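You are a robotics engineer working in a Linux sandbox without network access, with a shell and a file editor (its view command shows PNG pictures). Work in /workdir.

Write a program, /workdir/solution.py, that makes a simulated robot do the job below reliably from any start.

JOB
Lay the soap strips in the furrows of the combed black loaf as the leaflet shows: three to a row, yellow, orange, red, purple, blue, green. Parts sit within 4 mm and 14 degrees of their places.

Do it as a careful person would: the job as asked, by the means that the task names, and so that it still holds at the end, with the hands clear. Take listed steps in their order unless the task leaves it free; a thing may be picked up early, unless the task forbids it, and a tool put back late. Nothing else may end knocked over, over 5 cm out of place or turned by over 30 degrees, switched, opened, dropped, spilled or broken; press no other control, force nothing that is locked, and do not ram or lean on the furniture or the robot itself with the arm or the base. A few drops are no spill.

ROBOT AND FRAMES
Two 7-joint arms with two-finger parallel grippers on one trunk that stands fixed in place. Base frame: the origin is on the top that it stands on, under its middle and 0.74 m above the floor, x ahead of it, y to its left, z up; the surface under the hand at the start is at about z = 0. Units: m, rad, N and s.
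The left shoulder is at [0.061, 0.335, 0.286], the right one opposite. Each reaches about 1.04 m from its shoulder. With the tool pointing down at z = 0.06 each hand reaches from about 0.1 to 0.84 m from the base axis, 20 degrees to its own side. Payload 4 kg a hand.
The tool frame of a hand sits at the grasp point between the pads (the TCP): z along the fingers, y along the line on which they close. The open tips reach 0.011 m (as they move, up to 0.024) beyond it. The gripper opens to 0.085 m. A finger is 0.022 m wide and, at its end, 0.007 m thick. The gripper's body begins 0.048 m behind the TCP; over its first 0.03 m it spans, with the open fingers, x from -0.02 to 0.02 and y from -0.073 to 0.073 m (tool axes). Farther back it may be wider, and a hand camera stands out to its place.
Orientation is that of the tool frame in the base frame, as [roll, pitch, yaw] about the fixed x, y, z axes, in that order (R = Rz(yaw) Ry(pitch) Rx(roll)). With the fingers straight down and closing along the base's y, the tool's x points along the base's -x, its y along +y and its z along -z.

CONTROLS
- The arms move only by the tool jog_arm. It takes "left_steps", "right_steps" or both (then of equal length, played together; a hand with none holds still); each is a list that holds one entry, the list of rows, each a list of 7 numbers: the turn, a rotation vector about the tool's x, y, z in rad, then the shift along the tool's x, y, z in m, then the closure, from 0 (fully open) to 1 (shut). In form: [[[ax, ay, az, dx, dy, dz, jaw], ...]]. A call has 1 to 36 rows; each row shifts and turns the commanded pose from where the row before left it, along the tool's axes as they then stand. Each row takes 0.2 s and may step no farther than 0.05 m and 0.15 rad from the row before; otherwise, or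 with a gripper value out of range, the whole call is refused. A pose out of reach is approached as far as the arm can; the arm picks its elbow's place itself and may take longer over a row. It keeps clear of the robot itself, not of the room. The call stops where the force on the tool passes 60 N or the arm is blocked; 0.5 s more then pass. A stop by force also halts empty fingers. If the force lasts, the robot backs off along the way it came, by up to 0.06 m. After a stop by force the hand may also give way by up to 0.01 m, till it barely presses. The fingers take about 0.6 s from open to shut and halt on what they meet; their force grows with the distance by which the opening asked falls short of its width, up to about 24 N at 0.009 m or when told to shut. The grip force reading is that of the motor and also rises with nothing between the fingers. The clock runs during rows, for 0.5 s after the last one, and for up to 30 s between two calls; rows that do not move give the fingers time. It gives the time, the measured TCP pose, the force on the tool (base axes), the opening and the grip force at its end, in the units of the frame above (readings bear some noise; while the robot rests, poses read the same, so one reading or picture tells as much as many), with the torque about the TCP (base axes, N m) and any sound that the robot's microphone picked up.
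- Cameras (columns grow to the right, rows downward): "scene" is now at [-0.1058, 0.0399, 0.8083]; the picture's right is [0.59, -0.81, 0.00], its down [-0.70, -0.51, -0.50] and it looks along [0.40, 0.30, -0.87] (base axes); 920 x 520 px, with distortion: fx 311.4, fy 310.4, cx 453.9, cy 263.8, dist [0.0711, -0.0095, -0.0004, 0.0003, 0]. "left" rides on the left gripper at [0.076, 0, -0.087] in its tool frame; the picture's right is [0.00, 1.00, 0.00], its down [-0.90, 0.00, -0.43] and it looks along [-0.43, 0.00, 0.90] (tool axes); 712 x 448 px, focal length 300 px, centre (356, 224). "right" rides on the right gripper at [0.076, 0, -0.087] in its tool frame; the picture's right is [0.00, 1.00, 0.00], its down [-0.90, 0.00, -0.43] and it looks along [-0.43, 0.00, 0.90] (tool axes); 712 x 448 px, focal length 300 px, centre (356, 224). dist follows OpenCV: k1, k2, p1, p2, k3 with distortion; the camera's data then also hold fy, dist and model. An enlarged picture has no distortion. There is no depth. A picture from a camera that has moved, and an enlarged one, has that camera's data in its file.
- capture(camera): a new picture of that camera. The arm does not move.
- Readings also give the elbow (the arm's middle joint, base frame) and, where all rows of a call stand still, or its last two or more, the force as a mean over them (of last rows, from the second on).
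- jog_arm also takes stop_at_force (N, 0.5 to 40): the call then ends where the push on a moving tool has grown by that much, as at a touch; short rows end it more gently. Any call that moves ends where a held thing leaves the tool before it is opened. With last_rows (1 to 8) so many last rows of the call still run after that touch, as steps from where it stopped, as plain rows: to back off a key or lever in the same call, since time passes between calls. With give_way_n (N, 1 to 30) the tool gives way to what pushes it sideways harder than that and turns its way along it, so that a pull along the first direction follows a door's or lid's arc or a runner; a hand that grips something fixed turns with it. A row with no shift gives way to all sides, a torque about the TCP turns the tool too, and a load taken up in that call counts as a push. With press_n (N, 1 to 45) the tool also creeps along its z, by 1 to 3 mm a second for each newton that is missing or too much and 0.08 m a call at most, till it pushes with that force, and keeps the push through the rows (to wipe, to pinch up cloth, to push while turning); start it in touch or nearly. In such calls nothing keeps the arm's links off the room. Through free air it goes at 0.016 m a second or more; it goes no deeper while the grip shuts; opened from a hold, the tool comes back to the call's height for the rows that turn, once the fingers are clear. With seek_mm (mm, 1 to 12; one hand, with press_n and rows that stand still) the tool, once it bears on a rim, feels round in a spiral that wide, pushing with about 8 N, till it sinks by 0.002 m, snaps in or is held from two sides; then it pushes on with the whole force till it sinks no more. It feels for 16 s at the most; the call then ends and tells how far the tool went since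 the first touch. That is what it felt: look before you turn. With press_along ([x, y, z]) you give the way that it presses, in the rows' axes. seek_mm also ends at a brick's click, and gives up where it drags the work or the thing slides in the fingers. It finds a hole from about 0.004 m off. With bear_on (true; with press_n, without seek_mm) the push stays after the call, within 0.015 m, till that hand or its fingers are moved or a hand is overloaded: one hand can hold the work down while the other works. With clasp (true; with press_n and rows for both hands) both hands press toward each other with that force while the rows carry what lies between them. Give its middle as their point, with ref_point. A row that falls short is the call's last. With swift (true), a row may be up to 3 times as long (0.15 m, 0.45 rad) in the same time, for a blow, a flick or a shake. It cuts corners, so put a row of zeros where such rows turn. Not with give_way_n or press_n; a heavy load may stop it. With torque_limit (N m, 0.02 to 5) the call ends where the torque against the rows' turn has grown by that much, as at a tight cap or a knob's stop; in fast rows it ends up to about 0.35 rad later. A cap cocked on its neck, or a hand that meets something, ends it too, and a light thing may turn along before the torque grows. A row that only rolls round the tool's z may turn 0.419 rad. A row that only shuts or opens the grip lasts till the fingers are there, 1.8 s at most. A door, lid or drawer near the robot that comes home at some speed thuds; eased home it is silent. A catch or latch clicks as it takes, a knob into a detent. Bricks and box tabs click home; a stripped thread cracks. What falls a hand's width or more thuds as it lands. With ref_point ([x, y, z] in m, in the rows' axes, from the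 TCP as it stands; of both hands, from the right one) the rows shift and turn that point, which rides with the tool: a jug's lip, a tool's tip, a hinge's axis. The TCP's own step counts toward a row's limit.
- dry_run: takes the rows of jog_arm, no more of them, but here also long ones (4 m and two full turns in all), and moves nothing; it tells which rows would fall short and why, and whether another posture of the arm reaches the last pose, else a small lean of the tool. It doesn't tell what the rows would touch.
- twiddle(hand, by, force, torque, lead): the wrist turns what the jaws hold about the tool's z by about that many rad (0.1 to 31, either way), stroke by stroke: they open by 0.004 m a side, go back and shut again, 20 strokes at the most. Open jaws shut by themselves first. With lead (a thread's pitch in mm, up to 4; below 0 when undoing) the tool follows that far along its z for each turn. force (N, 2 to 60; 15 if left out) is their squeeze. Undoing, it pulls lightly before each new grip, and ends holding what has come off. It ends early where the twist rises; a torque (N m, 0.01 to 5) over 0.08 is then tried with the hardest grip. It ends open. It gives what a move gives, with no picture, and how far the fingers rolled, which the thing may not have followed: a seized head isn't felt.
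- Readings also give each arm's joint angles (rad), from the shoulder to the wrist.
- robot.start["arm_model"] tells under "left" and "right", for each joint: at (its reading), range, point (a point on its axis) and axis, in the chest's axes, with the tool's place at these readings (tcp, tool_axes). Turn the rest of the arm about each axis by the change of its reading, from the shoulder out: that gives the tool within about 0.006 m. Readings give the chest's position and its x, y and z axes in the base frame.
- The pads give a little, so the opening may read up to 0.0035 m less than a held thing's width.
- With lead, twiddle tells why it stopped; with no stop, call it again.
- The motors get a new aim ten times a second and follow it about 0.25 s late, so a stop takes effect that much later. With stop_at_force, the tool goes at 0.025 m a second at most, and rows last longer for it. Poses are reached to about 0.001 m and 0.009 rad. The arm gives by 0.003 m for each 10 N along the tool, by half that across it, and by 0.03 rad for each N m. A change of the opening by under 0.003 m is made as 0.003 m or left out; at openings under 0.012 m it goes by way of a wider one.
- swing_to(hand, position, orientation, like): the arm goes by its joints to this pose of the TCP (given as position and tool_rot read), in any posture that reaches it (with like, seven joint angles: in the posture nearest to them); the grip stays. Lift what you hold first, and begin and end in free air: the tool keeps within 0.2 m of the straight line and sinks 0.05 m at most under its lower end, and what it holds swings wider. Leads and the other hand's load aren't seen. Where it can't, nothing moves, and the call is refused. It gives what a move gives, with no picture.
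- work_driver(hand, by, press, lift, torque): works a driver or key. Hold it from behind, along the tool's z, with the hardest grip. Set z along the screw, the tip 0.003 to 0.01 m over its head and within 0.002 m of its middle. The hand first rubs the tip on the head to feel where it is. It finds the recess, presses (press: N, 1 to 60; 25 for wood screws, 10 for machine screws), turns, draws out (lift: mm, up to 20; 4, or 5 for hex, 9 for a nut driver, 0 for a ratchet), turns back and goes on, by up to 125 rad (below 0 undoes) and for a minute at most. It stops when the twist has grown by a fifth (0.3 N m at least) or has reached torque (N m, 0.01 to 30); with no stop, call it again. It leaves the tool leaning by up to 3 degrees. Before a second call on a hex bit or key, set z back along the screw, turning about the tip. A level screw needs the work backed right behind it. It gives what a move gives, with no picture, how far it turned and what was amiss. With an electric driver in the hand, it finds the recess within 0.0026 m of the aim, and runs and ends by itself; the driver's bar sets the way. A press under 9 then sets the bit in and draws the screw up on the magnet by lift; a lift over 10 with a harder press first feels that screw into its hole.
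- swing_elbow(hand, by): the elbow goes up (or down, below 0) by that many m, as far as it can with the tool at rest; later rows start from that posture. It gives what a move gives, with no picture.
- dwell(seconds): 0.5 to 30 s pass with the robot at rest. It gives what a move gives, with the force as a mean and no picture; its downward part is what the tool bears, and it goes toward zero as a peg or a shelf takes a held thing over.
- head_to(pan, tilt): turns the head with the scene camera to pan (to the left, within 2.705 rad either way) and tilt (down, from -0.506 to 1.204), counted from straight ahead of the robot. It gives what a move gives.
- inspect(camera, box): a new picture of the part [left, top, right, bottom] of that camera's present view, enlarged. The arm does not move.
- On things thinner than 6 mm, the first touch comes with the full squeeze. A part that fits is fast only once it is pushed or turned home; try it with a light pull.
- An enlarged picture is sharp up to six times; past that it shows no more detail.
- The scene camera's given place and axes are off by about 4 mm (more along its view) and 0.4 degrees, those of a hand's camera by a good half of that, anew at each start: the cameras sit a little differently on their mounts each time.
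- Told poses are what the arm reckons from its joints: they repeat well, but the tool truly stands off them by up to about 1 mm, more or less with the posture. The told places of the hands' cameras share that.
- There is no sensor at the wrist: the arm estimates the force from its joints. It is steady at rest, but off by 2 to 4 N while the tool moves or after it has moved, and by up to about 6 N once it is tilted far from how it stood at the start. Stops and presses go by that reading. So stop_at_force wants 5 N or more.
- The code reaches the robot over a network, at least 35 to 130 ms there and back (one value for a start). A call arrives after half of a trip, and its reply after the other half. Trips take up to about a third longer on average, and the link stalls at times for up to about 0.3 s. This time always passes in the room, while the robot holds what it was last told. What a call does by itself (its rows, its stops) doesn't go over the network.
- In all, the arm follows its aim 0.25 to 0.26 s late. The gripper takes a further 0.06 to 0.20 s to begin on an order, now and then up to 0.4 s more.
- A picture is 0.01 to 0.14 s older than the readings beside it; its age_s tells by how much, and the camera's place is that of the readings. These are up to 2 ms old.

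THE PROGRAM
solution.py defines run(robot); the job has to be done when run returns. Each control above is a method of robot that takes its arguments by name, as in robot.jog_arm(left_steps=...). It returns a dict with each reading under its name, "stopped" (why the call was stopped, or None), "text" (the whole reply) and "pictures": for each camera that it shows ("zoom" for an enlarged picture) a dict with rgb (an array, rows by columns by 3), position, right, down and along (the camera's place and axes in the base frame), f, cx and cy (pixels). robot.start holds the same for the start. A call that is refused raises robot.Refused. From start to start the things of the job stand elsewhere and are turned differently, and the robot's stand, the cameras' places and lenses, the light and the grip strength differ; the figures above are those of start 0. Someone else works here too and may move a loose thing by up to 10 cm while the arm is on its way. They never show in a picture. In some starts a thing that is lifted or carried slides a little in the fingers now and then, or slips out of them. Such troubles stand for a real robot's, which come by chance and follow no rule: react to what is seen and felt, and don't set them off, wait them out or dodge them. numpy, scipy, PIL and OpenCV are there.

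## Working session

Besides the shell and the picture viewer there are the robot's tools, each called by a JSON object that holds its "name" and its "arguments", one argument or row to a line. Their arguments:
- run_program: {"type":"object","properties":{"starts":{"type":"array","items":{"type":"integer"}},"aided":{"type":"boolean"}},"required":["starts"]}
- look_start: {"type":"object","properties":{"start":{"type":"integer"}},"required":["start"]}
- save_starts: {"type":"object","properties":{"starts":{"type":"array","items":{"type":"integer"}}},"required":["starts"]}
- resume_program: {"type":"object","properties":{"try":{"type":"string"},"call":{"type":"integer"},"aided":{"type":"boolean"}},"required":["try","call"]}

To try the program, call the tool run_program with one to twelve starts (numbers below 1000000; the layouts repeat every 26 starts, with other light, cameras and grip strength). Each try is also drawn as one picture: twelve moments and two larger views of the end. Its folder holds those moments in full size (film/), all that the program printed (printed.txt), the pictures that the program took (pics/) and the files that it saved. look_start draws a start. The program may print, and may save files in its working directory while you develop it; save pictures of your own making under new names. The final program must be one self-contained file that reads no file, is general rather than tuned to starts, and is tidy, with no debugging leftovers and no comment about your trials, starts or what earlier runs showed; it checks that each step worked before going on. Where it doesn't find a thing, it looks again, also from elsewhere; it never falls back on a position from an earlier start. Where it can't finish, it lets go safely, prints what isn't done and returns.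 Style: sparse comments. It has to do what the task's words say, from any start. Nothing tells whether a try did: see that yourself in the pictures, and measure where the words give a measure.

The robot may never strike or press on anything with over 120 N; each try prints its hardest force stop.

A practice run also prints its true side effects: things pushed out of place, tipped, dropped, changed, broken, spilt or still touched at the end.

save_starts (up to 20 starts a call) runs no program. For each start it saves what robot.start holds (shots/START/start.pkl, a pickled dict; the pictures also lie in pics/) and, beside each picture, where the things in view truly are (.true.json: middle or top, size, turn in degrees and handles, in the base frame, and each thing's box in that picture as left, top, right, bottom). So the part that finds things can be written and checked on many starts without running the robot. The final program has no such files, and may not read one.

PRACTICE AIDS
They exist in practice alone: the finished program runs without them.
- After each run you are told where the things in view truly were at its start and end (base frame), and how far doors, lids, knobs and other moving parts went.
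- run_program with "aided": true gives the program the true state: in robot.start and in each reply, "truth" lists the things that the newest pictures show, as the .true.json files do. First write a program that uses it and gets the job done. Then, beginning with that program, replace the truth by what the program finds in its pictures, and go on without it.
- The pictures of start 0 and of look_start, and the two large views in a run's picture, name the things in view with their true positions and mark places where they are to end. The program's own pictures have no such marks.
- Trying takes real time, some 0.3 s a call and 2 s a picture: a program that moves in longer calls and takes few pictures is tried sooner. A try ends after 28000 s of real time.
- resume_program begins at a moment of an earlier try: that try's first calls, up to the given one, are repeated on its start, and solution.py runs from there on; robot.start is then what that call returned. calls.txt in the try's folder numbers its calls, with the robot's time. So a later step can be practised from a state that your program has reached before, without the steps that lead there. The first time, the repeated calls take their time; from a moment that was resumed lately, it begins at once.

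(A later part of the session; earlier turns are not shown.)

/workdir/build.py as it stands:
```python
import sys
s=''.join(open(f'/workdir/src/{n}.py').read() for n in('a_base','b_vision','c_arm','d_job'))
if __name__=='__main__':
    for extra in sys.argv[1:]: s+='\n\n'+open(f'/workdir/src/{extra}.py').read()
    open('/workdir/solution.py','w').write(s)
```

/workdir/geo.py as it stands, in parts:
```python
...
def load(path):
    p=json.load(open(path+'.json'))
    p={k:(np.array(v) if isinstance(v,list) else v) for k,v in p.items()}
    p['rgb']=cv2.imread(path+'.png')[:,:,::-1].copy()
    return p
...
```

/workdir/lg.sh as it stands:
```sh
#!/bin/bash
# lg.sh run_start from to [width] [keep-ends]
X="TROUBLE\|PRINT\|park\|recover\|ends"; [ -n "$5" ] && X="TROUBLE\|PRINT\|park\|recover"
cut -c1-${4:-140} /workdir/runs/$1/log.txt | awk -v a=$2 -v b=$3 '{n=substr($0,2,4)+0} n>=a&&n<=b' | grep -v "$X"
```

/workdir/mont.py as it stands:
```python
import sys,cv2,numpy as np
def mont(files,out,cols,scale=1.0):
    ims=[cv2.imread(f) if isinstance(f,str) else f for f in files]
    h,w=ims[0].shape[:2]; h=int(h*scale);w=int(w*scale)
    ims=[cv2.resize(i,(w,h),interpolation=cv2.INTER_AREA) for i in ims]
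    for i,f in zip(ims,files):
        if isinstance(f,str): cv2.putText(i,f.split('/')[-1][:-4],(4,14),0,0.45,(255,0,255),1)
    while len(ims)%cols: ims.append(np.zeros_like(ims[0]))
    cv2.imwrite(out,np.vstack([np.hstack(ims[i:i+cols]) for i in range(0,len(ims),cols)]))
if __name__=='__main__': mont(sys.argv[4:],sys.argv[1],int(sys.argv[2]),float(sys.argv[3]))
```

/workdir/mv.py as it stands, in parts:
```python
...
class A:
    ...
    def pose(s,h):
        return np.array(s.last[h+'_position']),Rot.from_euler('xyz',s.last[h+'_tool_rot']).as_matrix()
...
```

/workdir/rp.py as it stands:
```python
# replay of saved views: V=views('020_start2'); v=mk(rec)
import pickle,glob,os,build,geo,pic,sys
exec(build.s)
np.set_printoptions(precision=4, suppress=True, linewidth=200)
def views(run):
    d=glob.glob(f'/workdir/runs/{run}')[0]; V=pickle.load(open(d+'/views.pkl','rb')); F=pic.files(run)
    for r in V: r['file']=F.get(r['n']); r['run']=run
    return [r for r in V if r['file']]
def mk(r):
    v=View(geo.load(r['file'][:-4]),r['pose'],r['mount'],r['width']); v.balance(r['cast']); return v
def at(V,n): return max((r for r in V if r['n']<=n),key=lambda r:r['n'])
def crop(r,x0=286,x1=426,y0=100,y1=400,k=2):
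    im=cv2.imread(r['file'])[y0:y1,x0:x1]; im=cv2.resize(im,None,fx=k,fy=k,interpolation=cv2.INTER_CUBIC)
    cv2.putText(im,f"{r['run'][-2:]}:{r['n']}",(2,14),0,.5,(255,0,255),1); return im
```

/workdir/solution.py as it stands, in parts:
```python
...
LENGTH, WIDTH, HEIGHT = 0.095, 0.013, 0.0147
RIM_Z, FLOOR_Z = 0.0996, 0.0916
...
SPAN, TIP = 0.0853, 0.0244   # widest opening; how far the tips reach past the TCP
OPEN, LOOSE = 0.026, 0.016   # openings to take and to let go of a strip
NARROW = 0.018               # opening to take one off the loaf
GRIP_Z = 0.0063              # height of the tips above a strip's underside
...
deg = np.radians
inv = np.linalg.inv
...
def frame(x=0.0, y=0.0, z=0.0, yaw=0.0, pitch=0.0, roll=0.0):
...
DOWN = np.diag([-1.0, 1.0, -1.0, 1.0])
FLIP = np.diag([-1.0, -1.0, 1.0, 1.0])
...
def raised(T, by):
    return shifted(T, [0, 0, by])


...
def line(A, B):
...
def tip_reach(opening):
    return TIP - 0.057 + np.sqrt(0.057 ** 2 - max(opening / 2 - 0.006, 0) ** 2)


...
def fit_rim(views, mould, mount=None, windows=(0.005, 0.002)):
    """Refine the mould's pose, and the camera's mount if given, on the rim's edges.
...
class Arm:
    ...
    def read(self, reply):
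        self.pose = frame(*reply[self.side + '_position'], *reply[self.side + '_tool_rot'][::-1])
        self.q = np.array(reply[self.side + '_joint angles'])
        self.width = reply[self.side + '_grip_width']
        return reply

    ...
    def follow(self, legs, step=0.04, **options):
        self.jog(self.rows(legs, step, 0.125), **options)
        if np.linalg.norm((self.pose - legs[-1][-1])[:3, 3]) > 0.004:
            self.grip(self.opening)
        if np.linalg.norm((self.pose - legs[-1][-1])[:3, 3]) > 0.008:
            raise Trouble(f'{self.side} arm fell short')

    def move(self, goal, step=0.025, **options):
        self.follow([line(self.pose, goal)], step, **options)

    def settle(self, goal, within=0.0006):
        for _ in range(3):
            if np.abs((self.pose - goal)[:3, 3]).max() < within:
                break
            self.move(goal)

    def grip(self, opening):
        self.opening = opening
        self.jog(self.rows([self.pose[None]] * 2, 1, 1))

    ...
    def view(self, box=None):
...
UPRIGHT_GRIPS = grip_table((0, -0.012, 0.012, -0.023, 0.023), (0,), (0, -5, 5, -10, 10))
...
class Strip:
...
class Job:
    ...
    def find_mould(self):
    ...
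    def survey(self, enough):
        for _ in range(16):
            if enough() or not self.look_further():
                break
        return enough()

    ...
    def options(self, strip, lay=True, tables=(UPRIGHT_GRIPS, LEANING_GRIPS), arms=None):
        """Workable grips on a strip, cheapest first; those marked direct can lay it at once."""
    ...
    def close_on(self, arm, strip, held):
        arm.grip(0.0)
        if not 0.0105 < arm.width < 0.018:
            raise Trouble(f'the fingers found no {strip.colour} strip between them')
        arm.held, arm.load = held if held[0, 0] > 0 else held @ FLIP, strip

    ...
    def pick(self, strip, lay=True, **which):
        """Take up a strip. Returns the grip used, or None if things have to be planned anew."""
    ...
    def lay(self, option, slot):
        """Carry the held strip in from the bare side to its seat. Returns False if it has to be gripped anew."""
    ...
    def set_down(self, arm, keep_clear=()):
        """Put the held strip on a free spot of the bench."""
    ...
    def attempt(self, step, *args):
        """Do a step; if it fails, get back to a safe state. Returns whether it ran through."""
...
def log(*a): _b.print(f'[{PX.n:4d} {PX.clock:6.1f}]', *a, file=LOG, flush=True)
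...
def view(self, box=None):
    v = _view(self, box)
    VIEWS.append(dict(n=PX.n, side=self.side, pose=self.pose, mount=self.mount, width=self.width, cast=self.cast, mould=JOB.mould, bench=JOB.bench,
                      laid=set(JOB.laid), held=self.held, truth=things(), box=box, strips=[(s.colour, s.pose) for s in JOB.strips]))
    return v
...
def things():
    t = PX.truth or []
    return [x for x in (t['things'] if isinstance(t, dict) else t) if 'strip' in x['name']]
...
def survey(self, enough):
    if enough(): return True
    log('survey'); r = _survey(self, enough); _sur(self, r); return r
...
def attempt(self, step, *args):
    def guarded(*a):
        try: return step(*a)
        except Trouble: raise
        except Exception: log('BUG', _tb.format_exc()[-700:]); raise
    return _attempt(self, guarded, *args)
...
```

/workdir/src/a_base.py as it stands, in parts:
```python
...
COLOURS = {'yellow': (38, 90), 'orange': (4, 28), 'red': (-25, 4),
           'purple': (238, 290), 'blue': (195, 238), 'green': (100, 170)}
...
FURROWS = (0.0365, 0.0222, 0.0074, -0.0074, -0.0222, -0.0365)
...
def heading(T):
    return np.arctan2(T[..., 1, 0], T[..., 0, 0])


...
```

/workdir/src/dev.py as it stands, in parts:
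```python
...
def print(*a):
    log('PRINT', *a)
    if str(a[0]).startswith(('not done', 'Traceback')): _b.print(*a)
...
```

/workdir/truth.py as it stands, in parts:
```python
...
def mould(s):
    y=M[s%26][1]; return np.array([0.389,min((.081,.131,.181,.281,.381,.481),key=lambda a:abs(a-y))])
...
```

View /workdir/t.png

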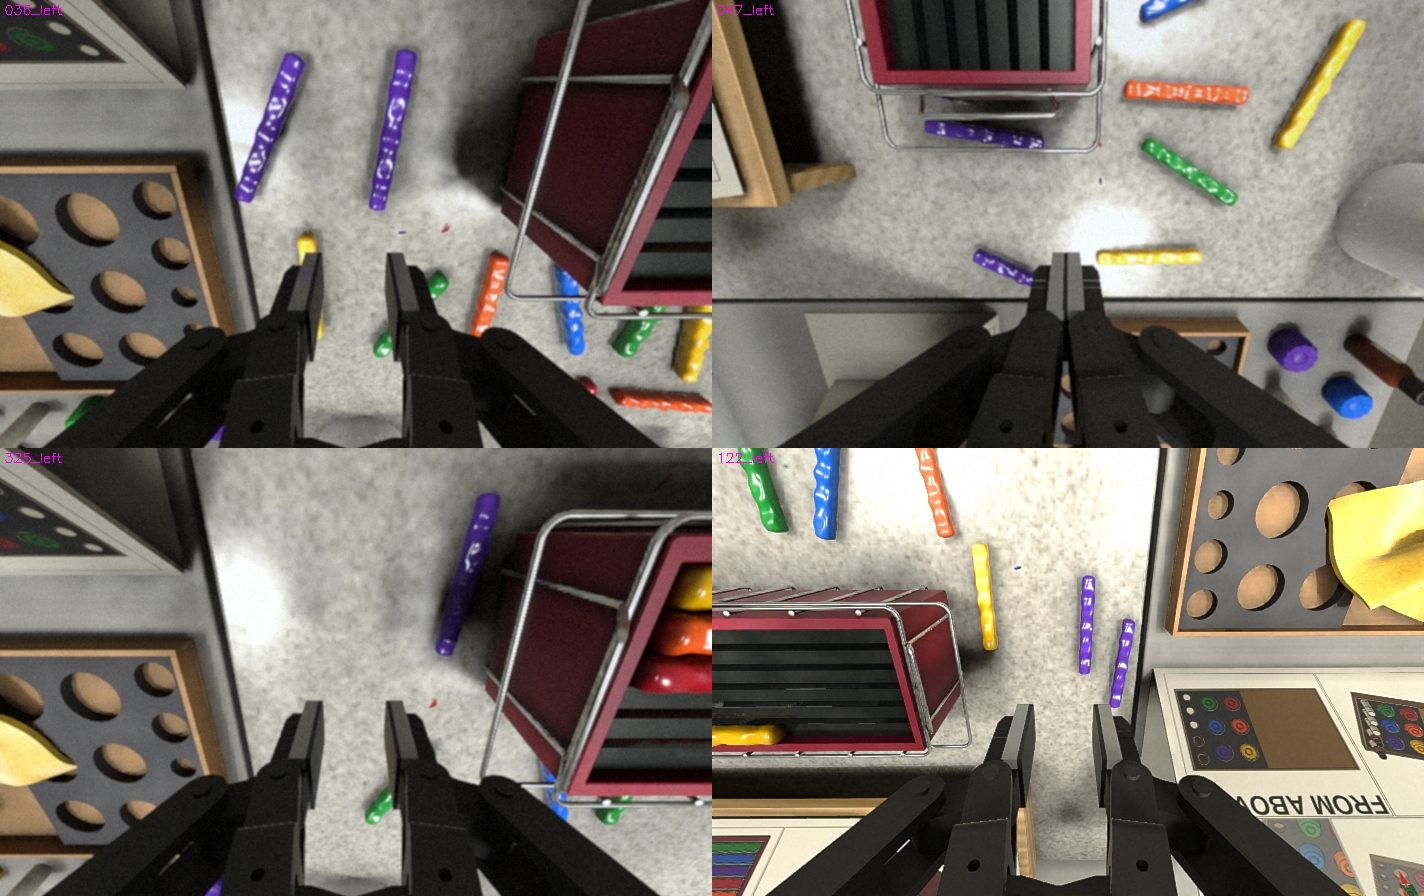

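```bash
cd /workdir && ./lg.sh 030_start18 380 500 200 | grep -v POSTURE | head -50; echo; ./lg.sh 030_start19 478 560 200 | grep -v POSTURE | head -40; cat t2.py tp.py
```

```text
[ 380  511.0]   judge (3, 2) True true [ 0.6 -0. ] z 0.099 yaw 90.0 tilt 0
[ 380  511.0] pick blue(0.367,-0.104,1)
[ 388  521.4]   -> <left direct=True gap=14 w=0.0127 at=-0.023 p=0 r=0> held [ 0.0241 -0.0003] q [ 0.829  0.696 -0.265  1.511  0.208  0.956 -1.164]
[ 388  521.4] lay <left direct=True gap=14 w=0.0127 at=-0.023 p=0 r=0> (4, 0)
[ 392  527.0]    STOP stopped in row 3 (left hand): the held thing left the tool; the commanded pose is now the measured one
[ 395  530.0] tidy_loaf
[ 401  536.1]   ASTRAY blue None
[ 401  536.1] survey
[ 422  564.4]   known 5 seen 0.87 False blue(0.106,0.195,100) green(0.235,0.007,179) green(0.176,-0.114,12) blue(0.375,-0.147,19) green(0.271,0.400,175)
[ 422  564.4] pick blue(0.375,-0.147,19)
[ 430  578.8]   -> <left direct=False gap=11 w=0.0132 at=0.023 p=0 r=-10> held [-0.023  0.   ] q [ 1.129  0.682  0.368  1.573 -0.421  0.803 -0.902]
[ 430  578.8] set_down left
[ 437  586.0] pick blue(0.391,-0.088,180)
[ 445  593.6]   -> <left direct=True gap=16 w=0.0127 at=0.000 p=0 r=0> held [ 0.0019 -0.0003] q [ 1.103  0.717  0.349  1.468 -0.267  1.005 -0.686]
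[ 445  593.6] lay <left direct=True gap=16 w=0.0127 at=0.000 p=0 r=0> (4, 0)
[ 454  602.9]   judge (4, 0) True true [-0.1  0.3] z 0.099 yaw 90.0 tilt 0
[ 454  602.9] pick blue(0.106,0.195,100)
[ 464  624.7]   -> <right direct=False gap=30 w=0.0127 at=0.000 p=0 r=0> held [0. 0.] q [ 1.864  0.757  0.654  1.504 -0.501  1.056 -2.466]
[ 464  624.7] set_down right
[ 467  639.7]    STOP stopped in row 13 (right hand): the held thing left the tool; the commanded pose is now the measured one
[ 467  639.7]    SOUND heard: thud
[ 469  640.8] survey
[ 482  661.9]   known 3 seen 0.87 False green(0.235,0.007,179) green(0.176,-0.114,12) green(0.271,0.400,175)
[ 482  661.9] survey
[ 482  661.9]   known 3 seen 0.87 False green(0.235,0.007,179) green(0.176,-0.114,12) green(0.271,0.400,175)
[ 482  661.9] tidy_loaf
[ 488  667.1]   ASTRAY blue None
[ 488  667.1] survey

[ 480  566.1]   judge (4, 2) True true [1.  0.6] z 0.099 yaw -90.0 tilt 0
[ 480  566.1] pick green(0.170,-0.160,104)
[ 488  578.2]   -> <left direct=True gap=30 w=0.0127 at=0.000 p=0 r=0> held [0.0001 0.0002] q [ 1.529  0.648  0.297  1.6   -0.229  0.923  0.161]
[ 488  578.2] lay <left direct=True gap=30 w=0.0127 at=0.000 p=0 r=0> (5, 0)
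[ 490  581.0]    STOP stopped in row 11 (left hand): the held thing left the tool; the commanded pose is now the measured one
[ 490  581.0]    SOUND heard: thud
[ 493  583.9] tidy_loaf
[ 499  590.1] pick green(0.254,0.076,3)
[ 507  602.8]   -> <left direct=True gap=25 w=0.0127 at=0.000 p=0 r=0> held [0.0002 0.0002] q [ 0.944  0.326  0.047  2.185 -0.028  0.632  2.213]
[ 507  602.8] lay <left direct=True gap=25 w=0.0127 at=0.000 p=0 r=0> (5, 0)
[ 518  613.7]   judge (5, 0) True true [-37.    5.9] z 0.007 yaw -90.0 tilt 0
[ 518  613.7] pick green(0.081,0.199,112)
[ 529  635.1]   -> <right direct=True gap=23 w=0.0127 at=0.000 p=0 r=0> held [ 0.0002 -0.0004] q [ 1.866  0.749  0.586  1.487 -0.449  1.042 -2.354]
[ 529  635.1] lay <right direct=True gap=23 w=0.0127 at=0.000 p=0 r=0> (5, 1)
[ 538  642.7]   judge (5, 1) True 
[ 538  642.7] pick green(0.315,-0.010,90)
[ 538  642.7] drag green(0.315,-0.010,90)
[ 538  642.7] look_at green(0.315,-0.010,90) right
[ 541  648.5]   -> None 
[ 541  648.5] pick green(0.315,-0.011,90)
[ 541  648.5] drag green(0.315,-0.011,90)
[ 549  670.8] forget green(0.285,-0.063,90)
[ 549  670.8]   -> None 
[ 549  670.8] pick green(0.316,-0.018,90)
[ 549  670.8] drag green(0.316,-0.018,90)
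[ 557  688.2] forget green(0.256,-0.018,90)
[ 557  688.2]   -> None 
[ 557  688.2] pick green(0.316,-0.018,90)
[ 557  688.2] drag green(0.316,-0.018,90)
# coverage: random lone strips near fixtures
from tp import *
rng=np.random.default_rng(int(sys.argv[1])); s=int(sys.argv[1])
job=setup(s); job.strips=[]; job.laid={(0,0)}
held = next(held for held in RAKE_GRIPS[1] if held[0, 0] > 0 and held[0, 3] > 0)
F=job.fixtures(); n=0; res={}
while n<70:
    u,v,a=rng.uniform(-.13,.15),rng.uniform(-.26,.26),rng.choice([rng.uniform(0,180),rng.normal(90,8)])
    P=job.mould@frame(u,v,0,deg(a))
    if clearance(apply(P,SPINE)[None],WIDTH/2,F)[0]<0: continue
    t=Strip('green',False); t.pose=P; job.strips=[t]
    if any(job.options(t)): continue
    n+=1; t0=time.time(); p=next(job.drags(t),None)
    k='drag' if p else 'rake' if any(any(job.rakes(t,a,held)) for a in job.arms) else 'NONE'
    res[k]=res.get(k,0)+1
    if k=='NONE' or time.time()-t0>15: print(k,round(u,3),round(v,3),round(a),round(time.time()-t0),flush=True)
print(s,res)
# offline planner check on true layouts
import pickle,time,truth,build,sys
exec(build.s)
def setup(s):
    S=pickle.load(open(f'shots/{s}/start.pkl','rb')); job=Job(SimpleNamespace(start=S))
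    job.mould=job.bench=frame(*truth.mould(s))
    corners=np.stack([job.seat(slot) for slot in itertools.product((0,5),(0,2))])
    for arm in job.arms:
        ok=[arm.solve(tool_at(raised(corners@turn,z)))[1] for turn in(np.eye(4),FLIP) for z in(.01,.1)]
        if np.all(np.reshape(ok,(2,2,4)).all(1).any(0)): job.placers.append(arm)
    job.arms[0].calibrated=True
    for c,x,y,a in truth.strips(s):
        t=Strip(c, False); t.pose=frame(x,y,0,deg(a)); job.strips.append(t)
    return job
if __name__=='__main__':
  for s in map(int,sys.argv[1:]):
    job=setup(s); t0=time.time(); out=[]
    for t in job.strips:
        o=next(job.options(t),None); rel=np.round((inv(job.mould)@t.pose)[:2,3],3)
        if o is None:
            t1=time.time(); p=next(job.drags(t),None)
            out.append(f'\n   STUCK {t.colour} {rel} {np.degrees(heading(t.pose)):.0f} '+(f'drag {p.arm.side} {np.round(p.move[:2],3)} blockers {len(p.blockers)} cost {p.cost:.1f} {time.time()-t1:.1f}s' if p else 'NONE')+'\n  ')
        else: out.append(o.arm.side[0]+('' if o.direct else '*')+(f'({o.gap*1000:.0f})' if o.gap<.009 else '')+('' if abs(o.grip[0,2])<.01 else f'p{np.degrees(np.arcsin(o.grip[0,2])):.0f}'))
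    print(s,len(job.placers),f'{time.time()-t0:.1f}s',*out)
```

```bash
cd /workdir && cat > t.py <<'E'
from rp import *
V=views('030_start19')
for r in V:
    if 538<=r['n']<=570:
        print(r['n'],r['side'],r['file'].split('/')[-1],r['pose'][:3,3],[ (t['centre'],t['yaw'],t.get('tilt')) for t in r['truth'] if t['name'].startswith('green') and t['centre'][2]<.05], r['mould'][:2,3])
V=views('030_start18')
for r in V:
    if 388<=r['n']<=422 or 464<=r['n']<=470:
        print(r['n'],r['side'],r['file'].split('/')[-1],r['pose'][:3,3],[ (t['centre'],t['yaw'],t.get('tilt')) for t in r['truth'] if t['name'].startswith('blue') and t['centre'][2]<.05], r['mould'][:2,3])
E
python t.py | cut -c1-230
```

```text
538 right 586_zoom.png [0.3513 0.1094 0.2168] [([0.315, -0.011, 0.007], -90.0, 0)] [0.3886 0.0811]
541 right 589_right.png [ 0.2452 -0.0153  0.1132] [([0.315, -0.011, 0.007], -90.0, 0)] [0.3886 0.0811]
544 right 592_right.png [ 0.3054 -0.0107  0.1648] [([0.315, -0.011, 0.007], -90.0, 0)] [0.3886 0.0811]
549 right 598_right.png [ 0.2736 -0.0629  0.1651] [([0.315, -0.018, 0.007], -90.0, 0)] [0.3886 0.0811]
552 right 601_right.png [ 0.3065 -0.018   0.1641] [([0.315, -0.018, 0.007], -90.0, 0)] [0.3886 0.0811]
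557 right 606_right.png [ 0.2459 -0.0185  0.1649] [([0.315, -0.018, 0.007], -90.0, 0)] [0.3886 0.0811]
560 right 609_right.png [ 0.3059 -0.018   0.1649] [([0.315, -0.018, 0.007], -90.0, 0)] [0.3886 0.0811]
565 right 615_right.png [ 0.2458 -0.0194  0.1656] [([0.303, -0.017, 0.006], -90.0, 90)] [0.3886 0.0811]
568 right 618_right.png [ 0.2988 -0.0176  0.1664] [([0.303, -0.017, 0.006], -90.0, 90)] [0.3886 0.0811]
391 left 433_left.png [0.309  0.0573 0.1397] [([0.105, 0.194, 0.007], -79.0, 0), ([0.375, -0.147, 0.007], -161.0, 0)] [0.3891 0.181 ]
395 left 437_left.png [0.3576 0.06   0.2163] [([0.105, 0.194, 0.007], -79.0, 0), ([0.375, -0.147, 0.007], -161.0, 0), ([0.326, 0.082, 0.007], 90.0, 0)] [0.3891 0.181 ]
398 left 440_left.png [0.296  0.1305 0.2087] [([0.105, 0.194, 0.007], -79.0, 0), ([0.375, -0.147, 0.007], -161.0, 0), ([0.326, 0.082, 0.007], 90.0, 0)] [0.3891 0.181 ]
401 left 443_left.png [0.353  0.1807 0.2327] [([0.105, 0.194, 0.007], -79.0, 0), ([0.375, -0.147, 0.007], -161.0, 0), ([0.326, 0.082, 0.007], 90.0, 0)] [0.3891 0.181 ]
404 left 446_left.png [ 0.3373 -0.0871  0.325 ] [([0.105, 0.194, 0.007], -79.0, 0), ([0.375, -0.147, 0.007], -161.0, 0), ([0.326, 0.082, 0.007], 90.0, 0)] [0.3891 0.181 ]
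407 left 450_left.png [0.4383 0.1125 0.225 ] [([0.105, 0.194, 0.007], -79.0, 0), ([0.375, -0.147, 0.007], -161.0, 0), ([0.326, 0.082, 0.007], 90.0, 0)] [0.3891 0.181 ]
410 left 453_left.png [0.0707 0.0102 0.2691] [([0.105, 0.194, 0.007], -79.0, 0), ([0.375, -0.147, 0.007], -161.0, 0), ([0.326, 0.082, 0.007], 90.0, 0)] [0.3891 0.181 ]
413 left 456_left.png [0.0655 0.4813 0.3253] [([0.105, 0.194, 0.007], -79.0, 0), ([0.375, -0.147, 0.007], -161.0, 0), ([0.326, 0.082, 0.007], 90.0, 0)] [0.3891 0.181 ]
416 left 459_left.png [0.4155 0.3326 0.2698] [([0.105, 0.194, 0.007], -79.0, 0), ([0.375, -0.147, 0.007], -161.0, 0), ([0.326, 0.082, 0.007], 90.0, 0)] [0.3891 0.181 ]
419 left 462_left.png [0.5622 0.0106 0.2942] [([0.105, 0.194, 0.007], -79.0, 0), ([0.375, -0.147, 0.007], -161.0, 0), ([0.326, 0.082, 0.007], 90.0, 0)] [0.3891 0.181 ]
422 left 465_left.png [ 0.2385 -0.3568  0.2706] [([0.105, 0.194, 0.007], -79.0, 0), ([0.375, -0.147, 0.007], -161.0, 0), ([0.326, 0.082, 0.007], 90.0, 0)] [0.3891 0.181 ]
469 right 515_right.png [-0.1366  0.2298  0.2696] [([-0.202, 0.226, -0.734], -146.0, 90), ([0.326, 0.082, 0.007], 90.0, 0)] [0.3891 0.181 ]
```

```bash
cd /workdir && sed -n 460,471p runs/030_start18/calls.txt; grep -n "^\[ 46[0-9]" runs/030_start18/log.txt | cut -c1-260; python - <<'E'
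from tp import *
import pickle
V=pickle.load(open('runs/030_start18/views.pkl','rb'))
for r in V:
    if 455<=r['n']<=472: print(r['n'],r['side'],r['pose'][:3,3].round(3),np.degrees(heading(r['pose'])).round())
E
python mont.py t.png 2 0.8 start0/pics/000_scene.png runs/030_start18/pics/515_right.png runs/030_start18/film/06*.png runs/030_start18/film/11*.png
```

```text
460 618.6 s capture
461 620.3 s jog_arm
462 621.8 s jog_arm
463 623.2 s jog_arm
464 624.7 s jog_arm
465 628.5 s dry_run
466 636.2 s jog_arm
467 639.7 s jog_arm
468 640.8 s dwell
469 640.8 s capture
470 643.5 s dry_run
471 645.1 s jog_arm
171:[ 464  624.7]   -> <right direct=False gap=30 w=0.0127 at=0.000 p=0 r=0> held [0. 0.] q [ 1.864  0.757  0.654  1.504 -0.501  1.056 -2.466]
172:[ 464  624.7] set_down right
173:[ 467  639.7]    STOP stopped in row 13 (right hand): the held thing left the tool; the commanded pose is now the measured one
174:[ 467  639.7]    SOUND heard: thud
175:[ 467  639.7]   set_down TROUBLE right arm stopped in row 13 (right hand): the held thing left the tool; the commanded pose is now the measured one
176:[ 467  639.7] PRINT right arm stopped in row 13 (right hand): the held thing left the tool; the commanded pose is now the measured one
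177:[ 467  639.7] recover
178:[ 469  640.8] survey
460 right [0.105 0.195 0.121] -80.0
469 right [-0.137  0.23   0.27 ] -144.0
472 right [-0.008  0.264  0.293] -135.0
```

View /workdir/t.png

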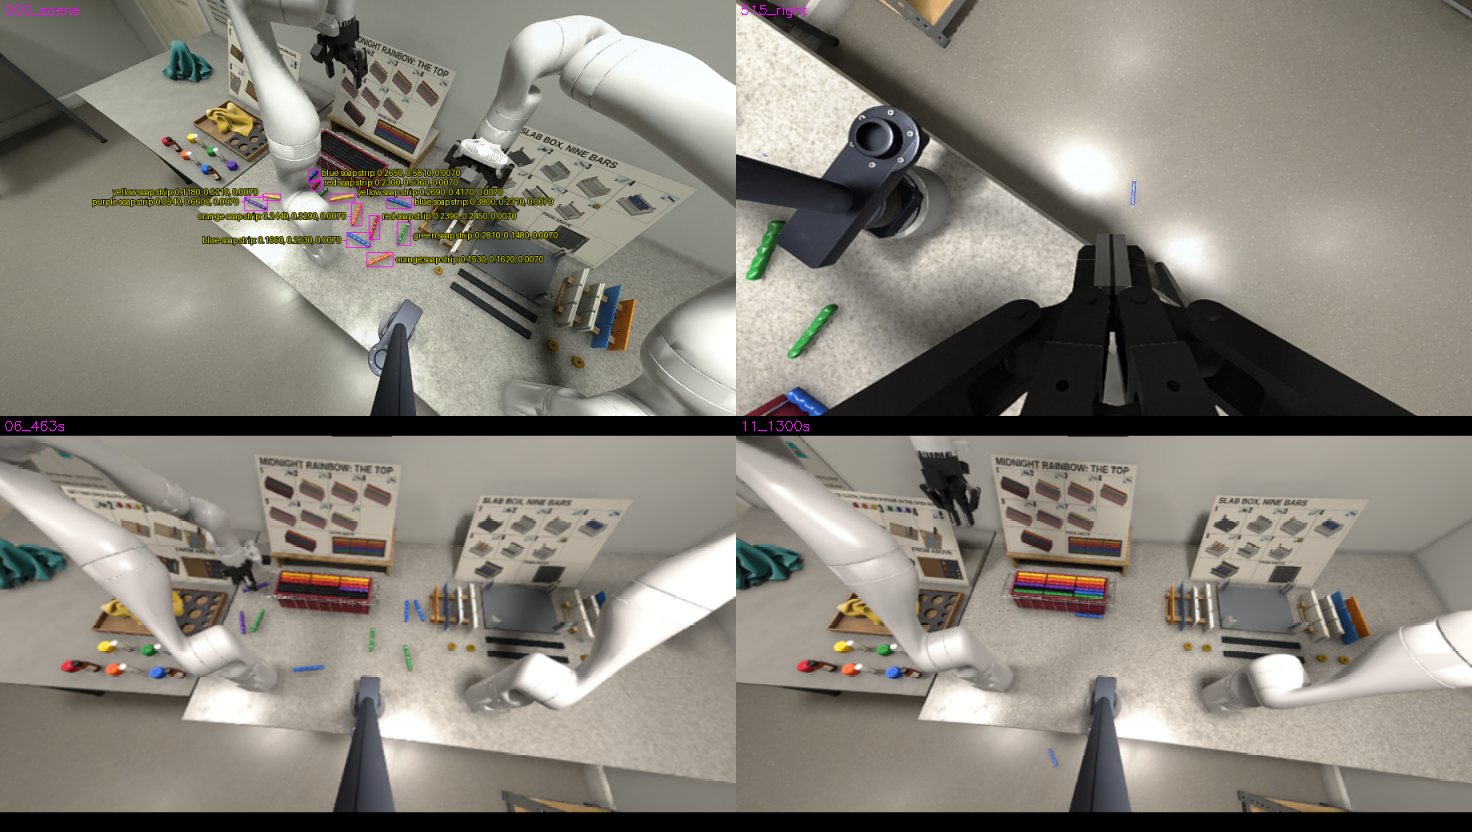

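```bash
cd /workdir && cat > t6.py <<'E'
# true lateral error of the held strip at the goal view
import pickle,glob,sys,truth,build
exec(build.s)
np.set_printoptions(precision=1, suppress=True, linewidth=200)
R=[]
for d in sorted(sum((glob.glob(f'runs/{r}_start*') for r in sys.argv[1:]),[])):
    s=int(d.split('start')[-1]); V=pickle.load(open(d+'/views.pkl','rb')); m=truth.mould(s); out={}
    for k,r in enumerate(V):
        if r['held'] is None or r['box'] is not None or not .12<r['pose'][2,3]<.135: continue
        P=r['pose']@r['held']; T=[t for t in r['truth'] if np.linalg.norm(np.array(t['centre'])-P[:3,3]-(0,0,.007))<.008]
        if not T: continue
        t=T[0]; row=list(COLOURS).index(t['name'].split()[0]); e=(t['centre'][0]-m[0]-FURROWS[row])*1000
        R.append(dict(run=d.split('/')[-1],n=r['n'],gate=V[k-1]['n'],side=r['side'],row=row,e=e,told=(t['centre'][0]-P[0,3])*1000,yaw=np.degrees(heading(r['pose'])),v=P[1,3]-m[1],tilt=t.get('tilt'),tyaw=t['yaw']))
        out.setdefault(r['side'],[]).append(e)
    for a,e in out.items(): print(d.split('/')[-1],a[0],f'{np.mean(e):5.1f} sd {np.std(e):.1f}',np.array(e) if abs(np.array(e)).max()>1.9 else '', 'mount',[r for r in V if r['side']==a][-1]['mount']*1000)
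pickle.dump(R,open('lat.pkl','wb'))
E=np.array([r['e'] for r in R]); print(len(E),E.mean(),E.std(),np.percentile(E,[1,5,50,95,99]))
for row in range(6): print(row,np.mean([r['e'] for r in R if r['row']==row]).round(2),end='; ')
print([r for r in R if r['run']=='030_start23' and 440<r['n']<465])
E
python t6.py 030
```

```text
030_start17 l   0.3 sd 0.4  mount [ 0.9 -0.5  5.7 -1.5 -1.5 -1.3]
030_start17 r  -0.5 sd 0.2  mount [ 0.6 -0.8  0.5 -3.8  1.7 -2.4]
030_start18 l  -0.0 sd 0.4  mount [-0.7 -0.3  0.1  2.3  0.6  3.4]
030_start19 l  -0.0 sd 0.5  mount [-0.2 -0.8  1.8 -0.9 -0.   1.1]
030_start19 r  -0.4 sd 0.6  mount [-1.7 -1.  -1.6 -0.8  2.1  0.6]
030_start20 l  -0.3 sd 0.6  mount [ 1.8 -0.2 -2.6 -1.  -0.8 -2.8]
030_start20 r   0.0 sd 0.6  mount [-1.6  0.2  1.8 -2.8 10.2 -5.6]
030_start21 l  -0.3 sd 0.4  mount [-1.8  0.3  4.6  2.9 -1.2  1. ]
030_start22 l  -0.3 sd 0.4  mount [-2.4 -2.4  2.1 -3.5  4.8 -0.4]
030_start23 l   0.1 sd 0.7  mount [-0.8 -2.4  1.8  0.   0.4  2.3]
030_start24 l  -0.3 sd 0.4  mount [-3.6 -2.7  4.9 -2.   7.4  2.6]
030_start25 l   0.3 sd 0.7  mount [ 3.2 -1.7 -0.7  1.3 -5.5  0.1]
030_start25 r   0.8 sd 0.3  mount [-0.6 -0.4  1.   1.4  1.4 -1.8]
030_start34 l  -0.3 sd 0.3  mount [-1.5  2.8  0.2  6.2 -4.7 -1.5]
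030_start34 r  -0.2 sd 0.4  mount [-2.4 -3.2  2.6  3.7 -1.8 -0.4]
030_start37 l   0.3 sd 0.7  mount [ 0.4  0.2 -5.7  2.9 -2.1  0.2]
030_start37 r  -0.2 sd 0.6  mount [-2.1  0.5 -2.5 -3.5 -1.7 -2.5]
030_start39 l  -0.3 sd 0.5  mount [ 2.  -0.4  1.3  2.2  0.7 -3.1]
187 -0.11122994652408068 0.5820231040505703 [-1.4 -1.1 -0.2  0.8  1.5]
0 -0.21; 1 -0.09; 2 -0.15; 3 -0.09; 4 0.08; 5 -0.41; [{'run': '030_start23', 'n': 458, 'gate': 456, 'side': 'left', 'row': 3, 'e': np.float64(0.39999999999999414), 'told': np.float64(-0.02968163722572026), 'yaw': np.float64(90.14547750027961), 'v': np.float64(0.09775890538946985), 'tilt': 1, 'tyaw': 90.0}]
```

```bash
cd /workdir && ./lg.sh 030_start23 395 465 200 1 | cut -c1-170; sed -n 452,463p runs/030_start23/calls.txt | tr '\n' ';'; cat > t.py <<'E'
from rp import *
from mont import mont
V=views('030_start23'); ims=[]
for r in V:
    if 452<=r['n']<=462:
        print(r['n'],r['pose'][:3,3],r['width'],[(t['name'][:3],t['centre'],t['yaw'],t.get('tilt')) for t in r['truth'] if t['centre'][2]>.05 and t['centre'][1]>r['mould'][1,3]+.05])
        ims.append(r['file'])
print(ims)
a=[cv2.resize(cv2.imread(f)[0:400,256:456],None,fx=2,fy=2,interpolation=cv2.INTER_CUBIC) for f in ims[-3:-1]]
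z=cv2.imread(ims[-1]); z=cv2.resize(z,(int(z.shape[1]*800/z.shape[0]),800))
cv2.imwrite('t.png',np.hstack(a+[z]))
E
python t.py
```

```text
[ 395  612.5]    dry: right hand would fall short: row 26, 27, 28, 29, 30, 31 (row 26: the arm would meet the other arm; short by 0.044 m and 0.0 rad; another posture of 
[ 402  626.6]   -> <right direct=False gap=16 w=0.0133 at=0.000 p=0 r=-5> held [0. 0.] q [ 1.3    0.794 -0.215  1.307  0.173  0.974 -1.557]
[ 402  626.6] set_down right
[ 409  637.1] pick purple(0.542,0.123,150)
[ 418  654.8]     ends [-3.6 -0.8]
[ 419  656.6]   -> <left direct=True gap=14 w=0.0129 at=0.000 p=0 r=0> held [-0.0022 -0.001 ] q [ 0.616  0.7    0.346  1.501 -0.26   0.983  0.319]
[ 419  656.6] lay <left direct=True gap=14 w=0.0129 at=0.000 p=0 r=0> (3, 1)
[ 422  662.5]     ends [0.2 1.8]
[ 424  664.4]     ends [0.4 nan]
[ 429  669.7]     ends [2.2 0.6]
[ 430  669.7]   POSTURE  True False [11.7  1.2  6.7] 0.1 true [0.  0.1] z 0.099 yaw -90.0 tilt 0
[ 430  669.7]   judge (3, 1) True true [0.  1.5] z 0.099 yaw -90.0 tilt 0
[ 430  669.7] pick purple(0.538,0.766,171)
[ 438  682.9]   -> <left direct=False gap=5 w=0.0133 at=0.021 p=-12 r=-8> held [-0.014  0.   ] q [-0.302  0.913  0.993  1.473 -1.031  1.061 -1.489]
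[ 438  682.9] set_down left
[ 445  690.7] pick purple(0.479,0.749,180)
[ 452  698.9]     ends [-0.6  1.4]
[ 453  700.7]   -> <left direct=True gap=16 w=0.0129 at=0.000 p=0 r=0> held [ 0.0004 -0.001 ] q [-0.337  1.012  1.038  1.22  -0.852  1.353 -1.822]
[ 453  700.7] lay <left direct=True gap=16 w=0.0129 at=0.000 p=0 r=0> (3, 2)
[ 456  705.7]     ends [-0.4  1.6]
[ 458  707.6]     ends [0.2 nan]
[ 461  710.8]     ends [ 1.  -0.8]
[ 462  710.8]   POSTURE ROLLED False True [14.7  4.4  2.1] 2.0 true [-2.7  0.1] z 0.099 yaw 90.0 tilt 54
[ 462  710.8]   judge (3, 2) False true [-2.7  0.2] z 0.099 yaw 90.0 tilt 54
[ 462  710.8] tidy_loaf
452 699.0 s capture;453 700.7 s jog_arm;454 700.9 s dry_run;455 705.7 s jog_arm;456 705.8 s capture;457 707.6 s jog_arm;458 707.8 s capture;459 709.2 s jog_arm;460 710.8 s jog_arm;461 711.0 s capture;462 711.2 s inspect;463 711.5 s dry_run;452 [0.4789 0.75   0.0311] 0.0129 [('yel', [0.427, 0.58, 0.099], -90.0, 0), ('ora', [0.411, 0.578, 0.099], 90.0, 0), ('red', [0.396, 0.578, 0.099], 90.0, 0)]
456 [0.3106 0.5791 0.14  ] 0.0129 [('yel', [0.427, 0.58, 0.099], -90.0, 0), ('ora', [0.411, 0.578, 0.099], 90.0, 0), ('red', [0.396, 0.578, 0.099], 90.0, 0), ('pur', [0.31, 0.58, 0.116], 90.0, 1)]
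458 [0.383  0.5783 0.1313] 0.0129 [('yel', [0.427, 0.58, 0.099], -90.0, 0), ('ora', [0.411, 0.578, 0.099], 90.0, 0), ('red', [0.396, 0.578, 0.099], 90.0, 0), ('pur', [0.382, 0.579, 0.108], 90.0, 1)]
461 [0.382  0.5505 0.2167] 0.0156 [('yel', [0.427, 0.58, 0.099], -90.0, 0), ('ora', [0.411, 0.578, 0.099], 90.0, 0), ('red', [0.396, 0.578, 0.099], 90.0, 0), ('pur', [0.379, 0.579, 0.099], 90.0, 54)]
462 [0.382  0.5505 0.2167] 0.0156 [('yel', [0.427, 0.58, 0.099], -90.0, 0), ('ora', [0.411, 0.578, 0.099], 90.0, 0), ('red', [0.396, 0.578, 0.099], 90.0, 0), ('pur', [0.379, 0.579, 0.099], 90.0, 54)]
['/workdir/runs/030_start23/pics/498_left.png', '/workdir/runs/030_start23/pics/502_left.png', '/workdir/runs/030_start23/pics/504_left.png', '/workdir/runs/030_start23/pics/507_left.png', '/workdir/runs/030_start23/pics/508_zoom.png']
```

View /workdir/t.png

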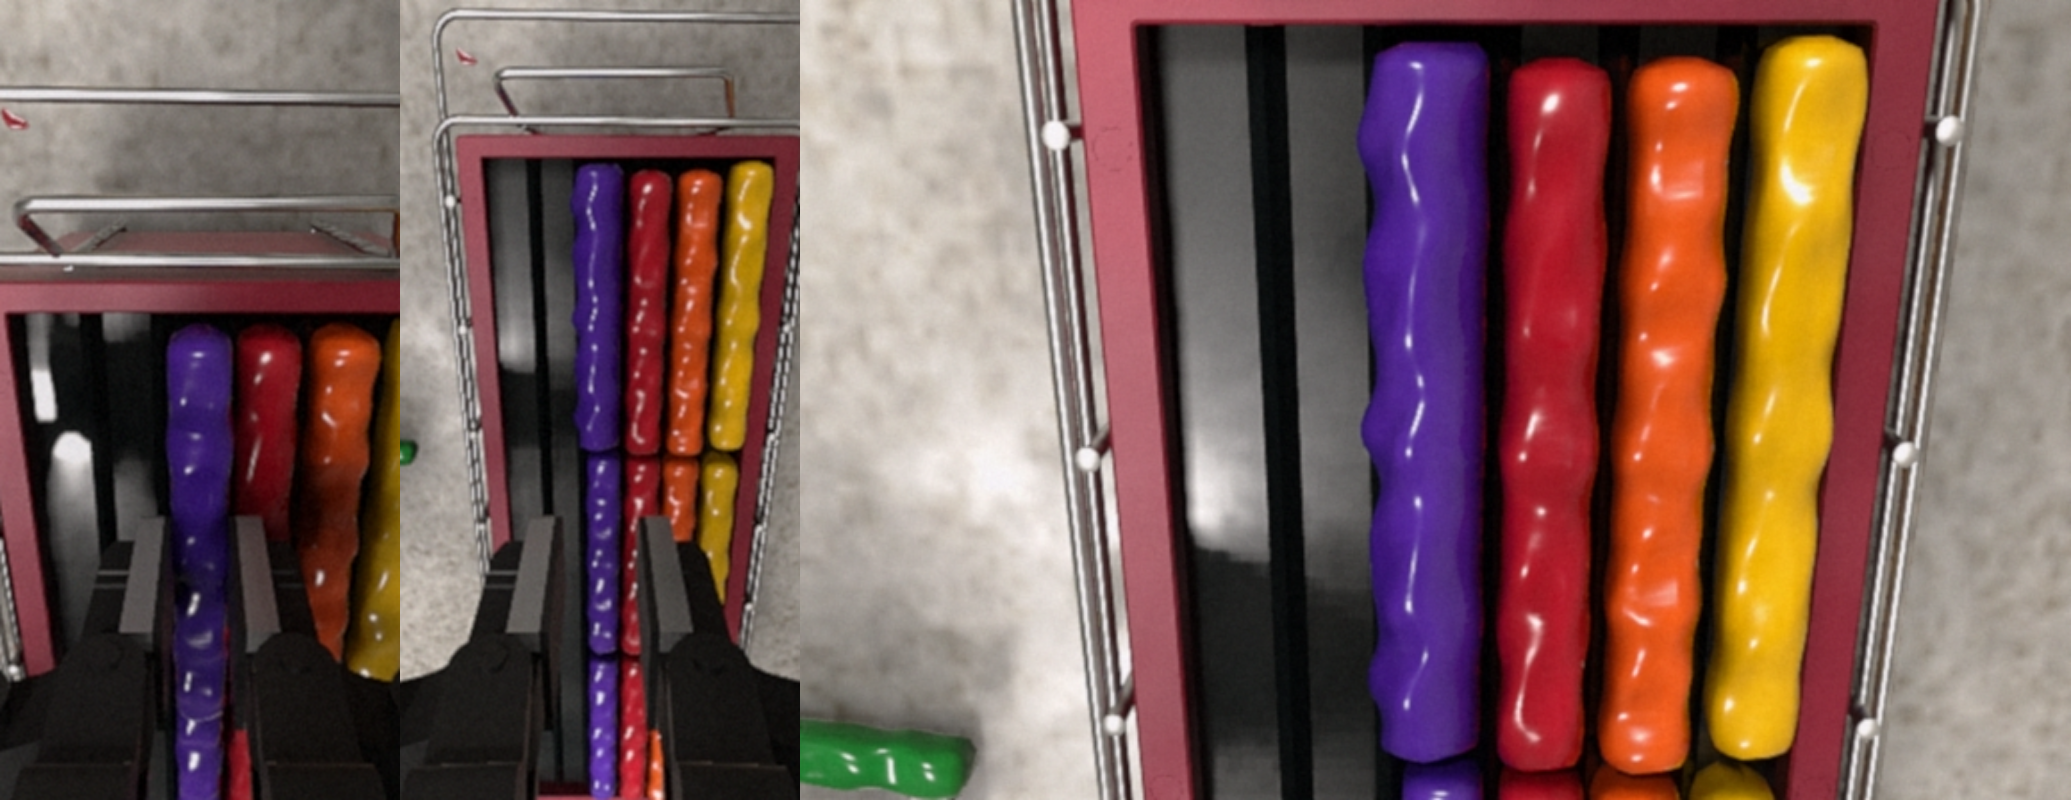

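```bash
cd /workdir && cat > src/x_drop.py <<'E'
CAP = 1000
def truth_at(pose, d=.03):
    T = [t for t in things() if np.linalg.norm(np.array(t['centre']) - pose[:3, 3] - (0, 0, .007)) < d]
    return T
def work(self):
    global SEATS
    self.find_mould(); self.survey(lambda: len(self.strips) >= 14)
    arm = self.placers[0]; self.placers = [arm]
    rng = np.random.default_rng(int(abs(arm.mount[0]) * 1e7))
    SEATS = (-0.031, 0.0, 0.098)
    Job.seat_well = lambda self, arm, slot, seat, **k: self.laid.add(slot) or True
    ROW = 3
    def fetch(slot):
        for _ in range(6):
            if slot in self.laid: return True
            def step():
                strip = min((s for s in self.strips if not s.tumbled), key=lambda s: next((o.cost + 20 * (not o.direct) for o in self.options(s, arms=[arm], tables=[UPRIGHT_GRIPS])), 99))
                o = self.pick(strip)
                if o and not (o.direct and self.lay(o, slot)): self.set_down(o.arm)
            self.regrips = 9; self.attempt(step)
        return slot in self.laid
    if not fetch((ROW - 1, 0)): return
    def rel(t): return np.round((inv(self.mould) @ np.r_[t['centre'], 1])[:3] * 1000 - (FURROWS[ROW] * 1000, 0, FLOOR_Z * 1000), 1)
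    def look():
        v = arm.view()
        T = [t for t in things() if t['centre'][2] > .08]
        return v, sorted(T, key=lambda t: rel(t)[0])
    def tool(s, v, h, pitch=0.0, roll=0.0, reach=TIP):
        # tip centre at (s, v, h); pitch>0 lowers the -v end; roll>0 leans the hand toward near
        T = self.mould @ frame(FURROWS[ROW] + s, v, FLOOR_Z + h) @ frame(roll=pitch) @ frame(pitch=-roll)
        T = T @ frame(yaw=np.pi / 2) @ DOWN @ frame(z=-reach)
        return T if T[:3, 0] @ arm.pose[:3, 0] > 0 else T @ FLIP
    def refit():
        arm.move(tool(0, 0, .1)); v, T = look()
        m = fit_rim([v], self.mould, windows=(.006, .002))[0]
        d = (inv(self.mould) @ m)[:2, 3]
        if abs(d).max() > .0012: self.mould = m
        return np.round(d * 1000, 1), T
    def trial():
        _, T = look()
        if len(T) != 2 or abs(rel(T[1])[0] - 14.8) > 3: log('MESS', [(rel(t), t.get('tilt')) for t in T]); return 'end'
        t = T[0]; s, v, h = rel(t) / 1000
        for k in range(4):
            if t.get('tilt', 0) < 10 or s > 0.0005 and t['tilt'] < 60 or abs(s) > .006: break
            if k == 0: refit()
            phi, h0, s1, rise = rng.choice([8, 20]), rng.choice([.005, .007]), rng.choice([-.0075, -.006, -.0045]), rng.choice([.005, .009])
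            w = .072 if phi == 8 else .04
            if phi == 8: h0 = .007
            arm.opening = w
            def at(s, h): return tool(s + w / 2 * np.cos(deg(phi)), v - .012, h + w / 2 * np.sin(deg(phi)), roll=deg(phi), reach=tip_reach(w))
            arm.move(at(-.0145, .03)); arm.move(at(-.0145, h0), .008); arm.settle(at(-.0145, h0))
            P = [at(-.0145, h0), at(-.0105, h0), at(s1, h0 + rise), at(s1 - .001, .03)]
            arm.follow([line(P[0], P[1]), line(P[1], P[2])], .0015)
            arm.move(P[3]); arm.opening = NARROW
            d, T = refit()
            if len(T) != 2: return 'end'
            log('SCOOP', k, 'phi', phi, 'h0', h0, 's1', s1, 'rise', rise, 'from', t.get('tilt'), rel(t)[0], 'to', T[0].get('tilt'), rel(T[0])[0], rel(T[0])[2], 'nb', T[1].get('tilt'), rel(T[1])[0], 'mould', d[0])
            t = T[0]; s, v, h = rel(t) / 1000
        if abs(rel(T[1])[0] - 14.8) > 3 or T[1].get('tilt', 0) > 15: log('MESS neighbour'); return 'end'
        arm.opening = NARROW + .002
        bad = t.get('tilt', 0) > 10
        off = .032
        if rel(T[1])[1] + 47.5 > 1000 * (v + off) - 12: off = (rel(T[1])[1] + 60) / 1000 - v
        g = tool(s if bad else 0, v + off, GRIP_Z + (h - .0074) * bad)
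        arm.follow([line(arm.pose, raised(g, .02)), line(raised(g, .02), g)], .015); arm.settle(g, .0008)
        self.close_on(arm, Strip(t['name'].split()[0], bad), inv(arm.pose) @ self.mould @ frame(FURROWS[ROW] + s * bad, v, FLOOR_Z, np.pi / 2))
        if bad:
            arm.move(raised(arm.pose, .02)); tilt = look()[1][0].get('tilt', 0); log('PINCHED', t['tilt'], rel(t)[0], '->', tilt, arm.width)
            if tilt > 10 and (tilt > 100 or rng.random() < .5):
                arm.move(raised(arm.pose, .08)); self.set_down(arm); self.laid.discard((ROW, 1)); return
        mode, e = rng.choice(['flat', 'flat', 'touch', 'touch', 'near']), rng.uniform(-.003, .0035)
        clear = HEIGHT + .0011
        p = 0.0
        for _ in range(4):
            hh = clear + .009 * np.sin(p)
            p = 0.0 if mode == 'flat' else np.arcsin((hh - GRIP_Z - (.002 if mode == 'near' else 0)) / (LENGTH / 2 + off))
        g = tool(e, off, hh, p)
        arm.follow([line(arm.pose, raised(arm.pose, .014)), line(raised(arm.pose, .014), raised(g, .006)), line(raised(g, .006), g)], .02); arm.settle(g, .0005)
        before = look()[1][0]
        arm.held = None; arm.grip(LOOSE); arm.move(tool(0, 0.02, .05))
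        after = look()[1][0]
        log('DROP', mode, round(e * 1000, 2), 'true', before['centre'][0], before.get('tilt'), *rel(before), 'after', after.get('tilt'), *rel(after))
    while True:
        if (ROW, 1) not in self.laid and not fetch((ROW, 1)): return
        try:
            if trial() == 'end': return
        except Trouble as t:
            log('TROUBLE', t); arm.held = None; arm.read(self.robot.dwell(seconds=.5)); arm.grip(NARROW); arm.move(raised(arm.pose, .06))
            if len(look()[1]) < 2: self.laid.discard((ROW, 1))
Job.work = work
E
python build.py dev x_drop && python -c "import ast;ast.parse(open('solution.py').read())"
```

```text
(no output)
```

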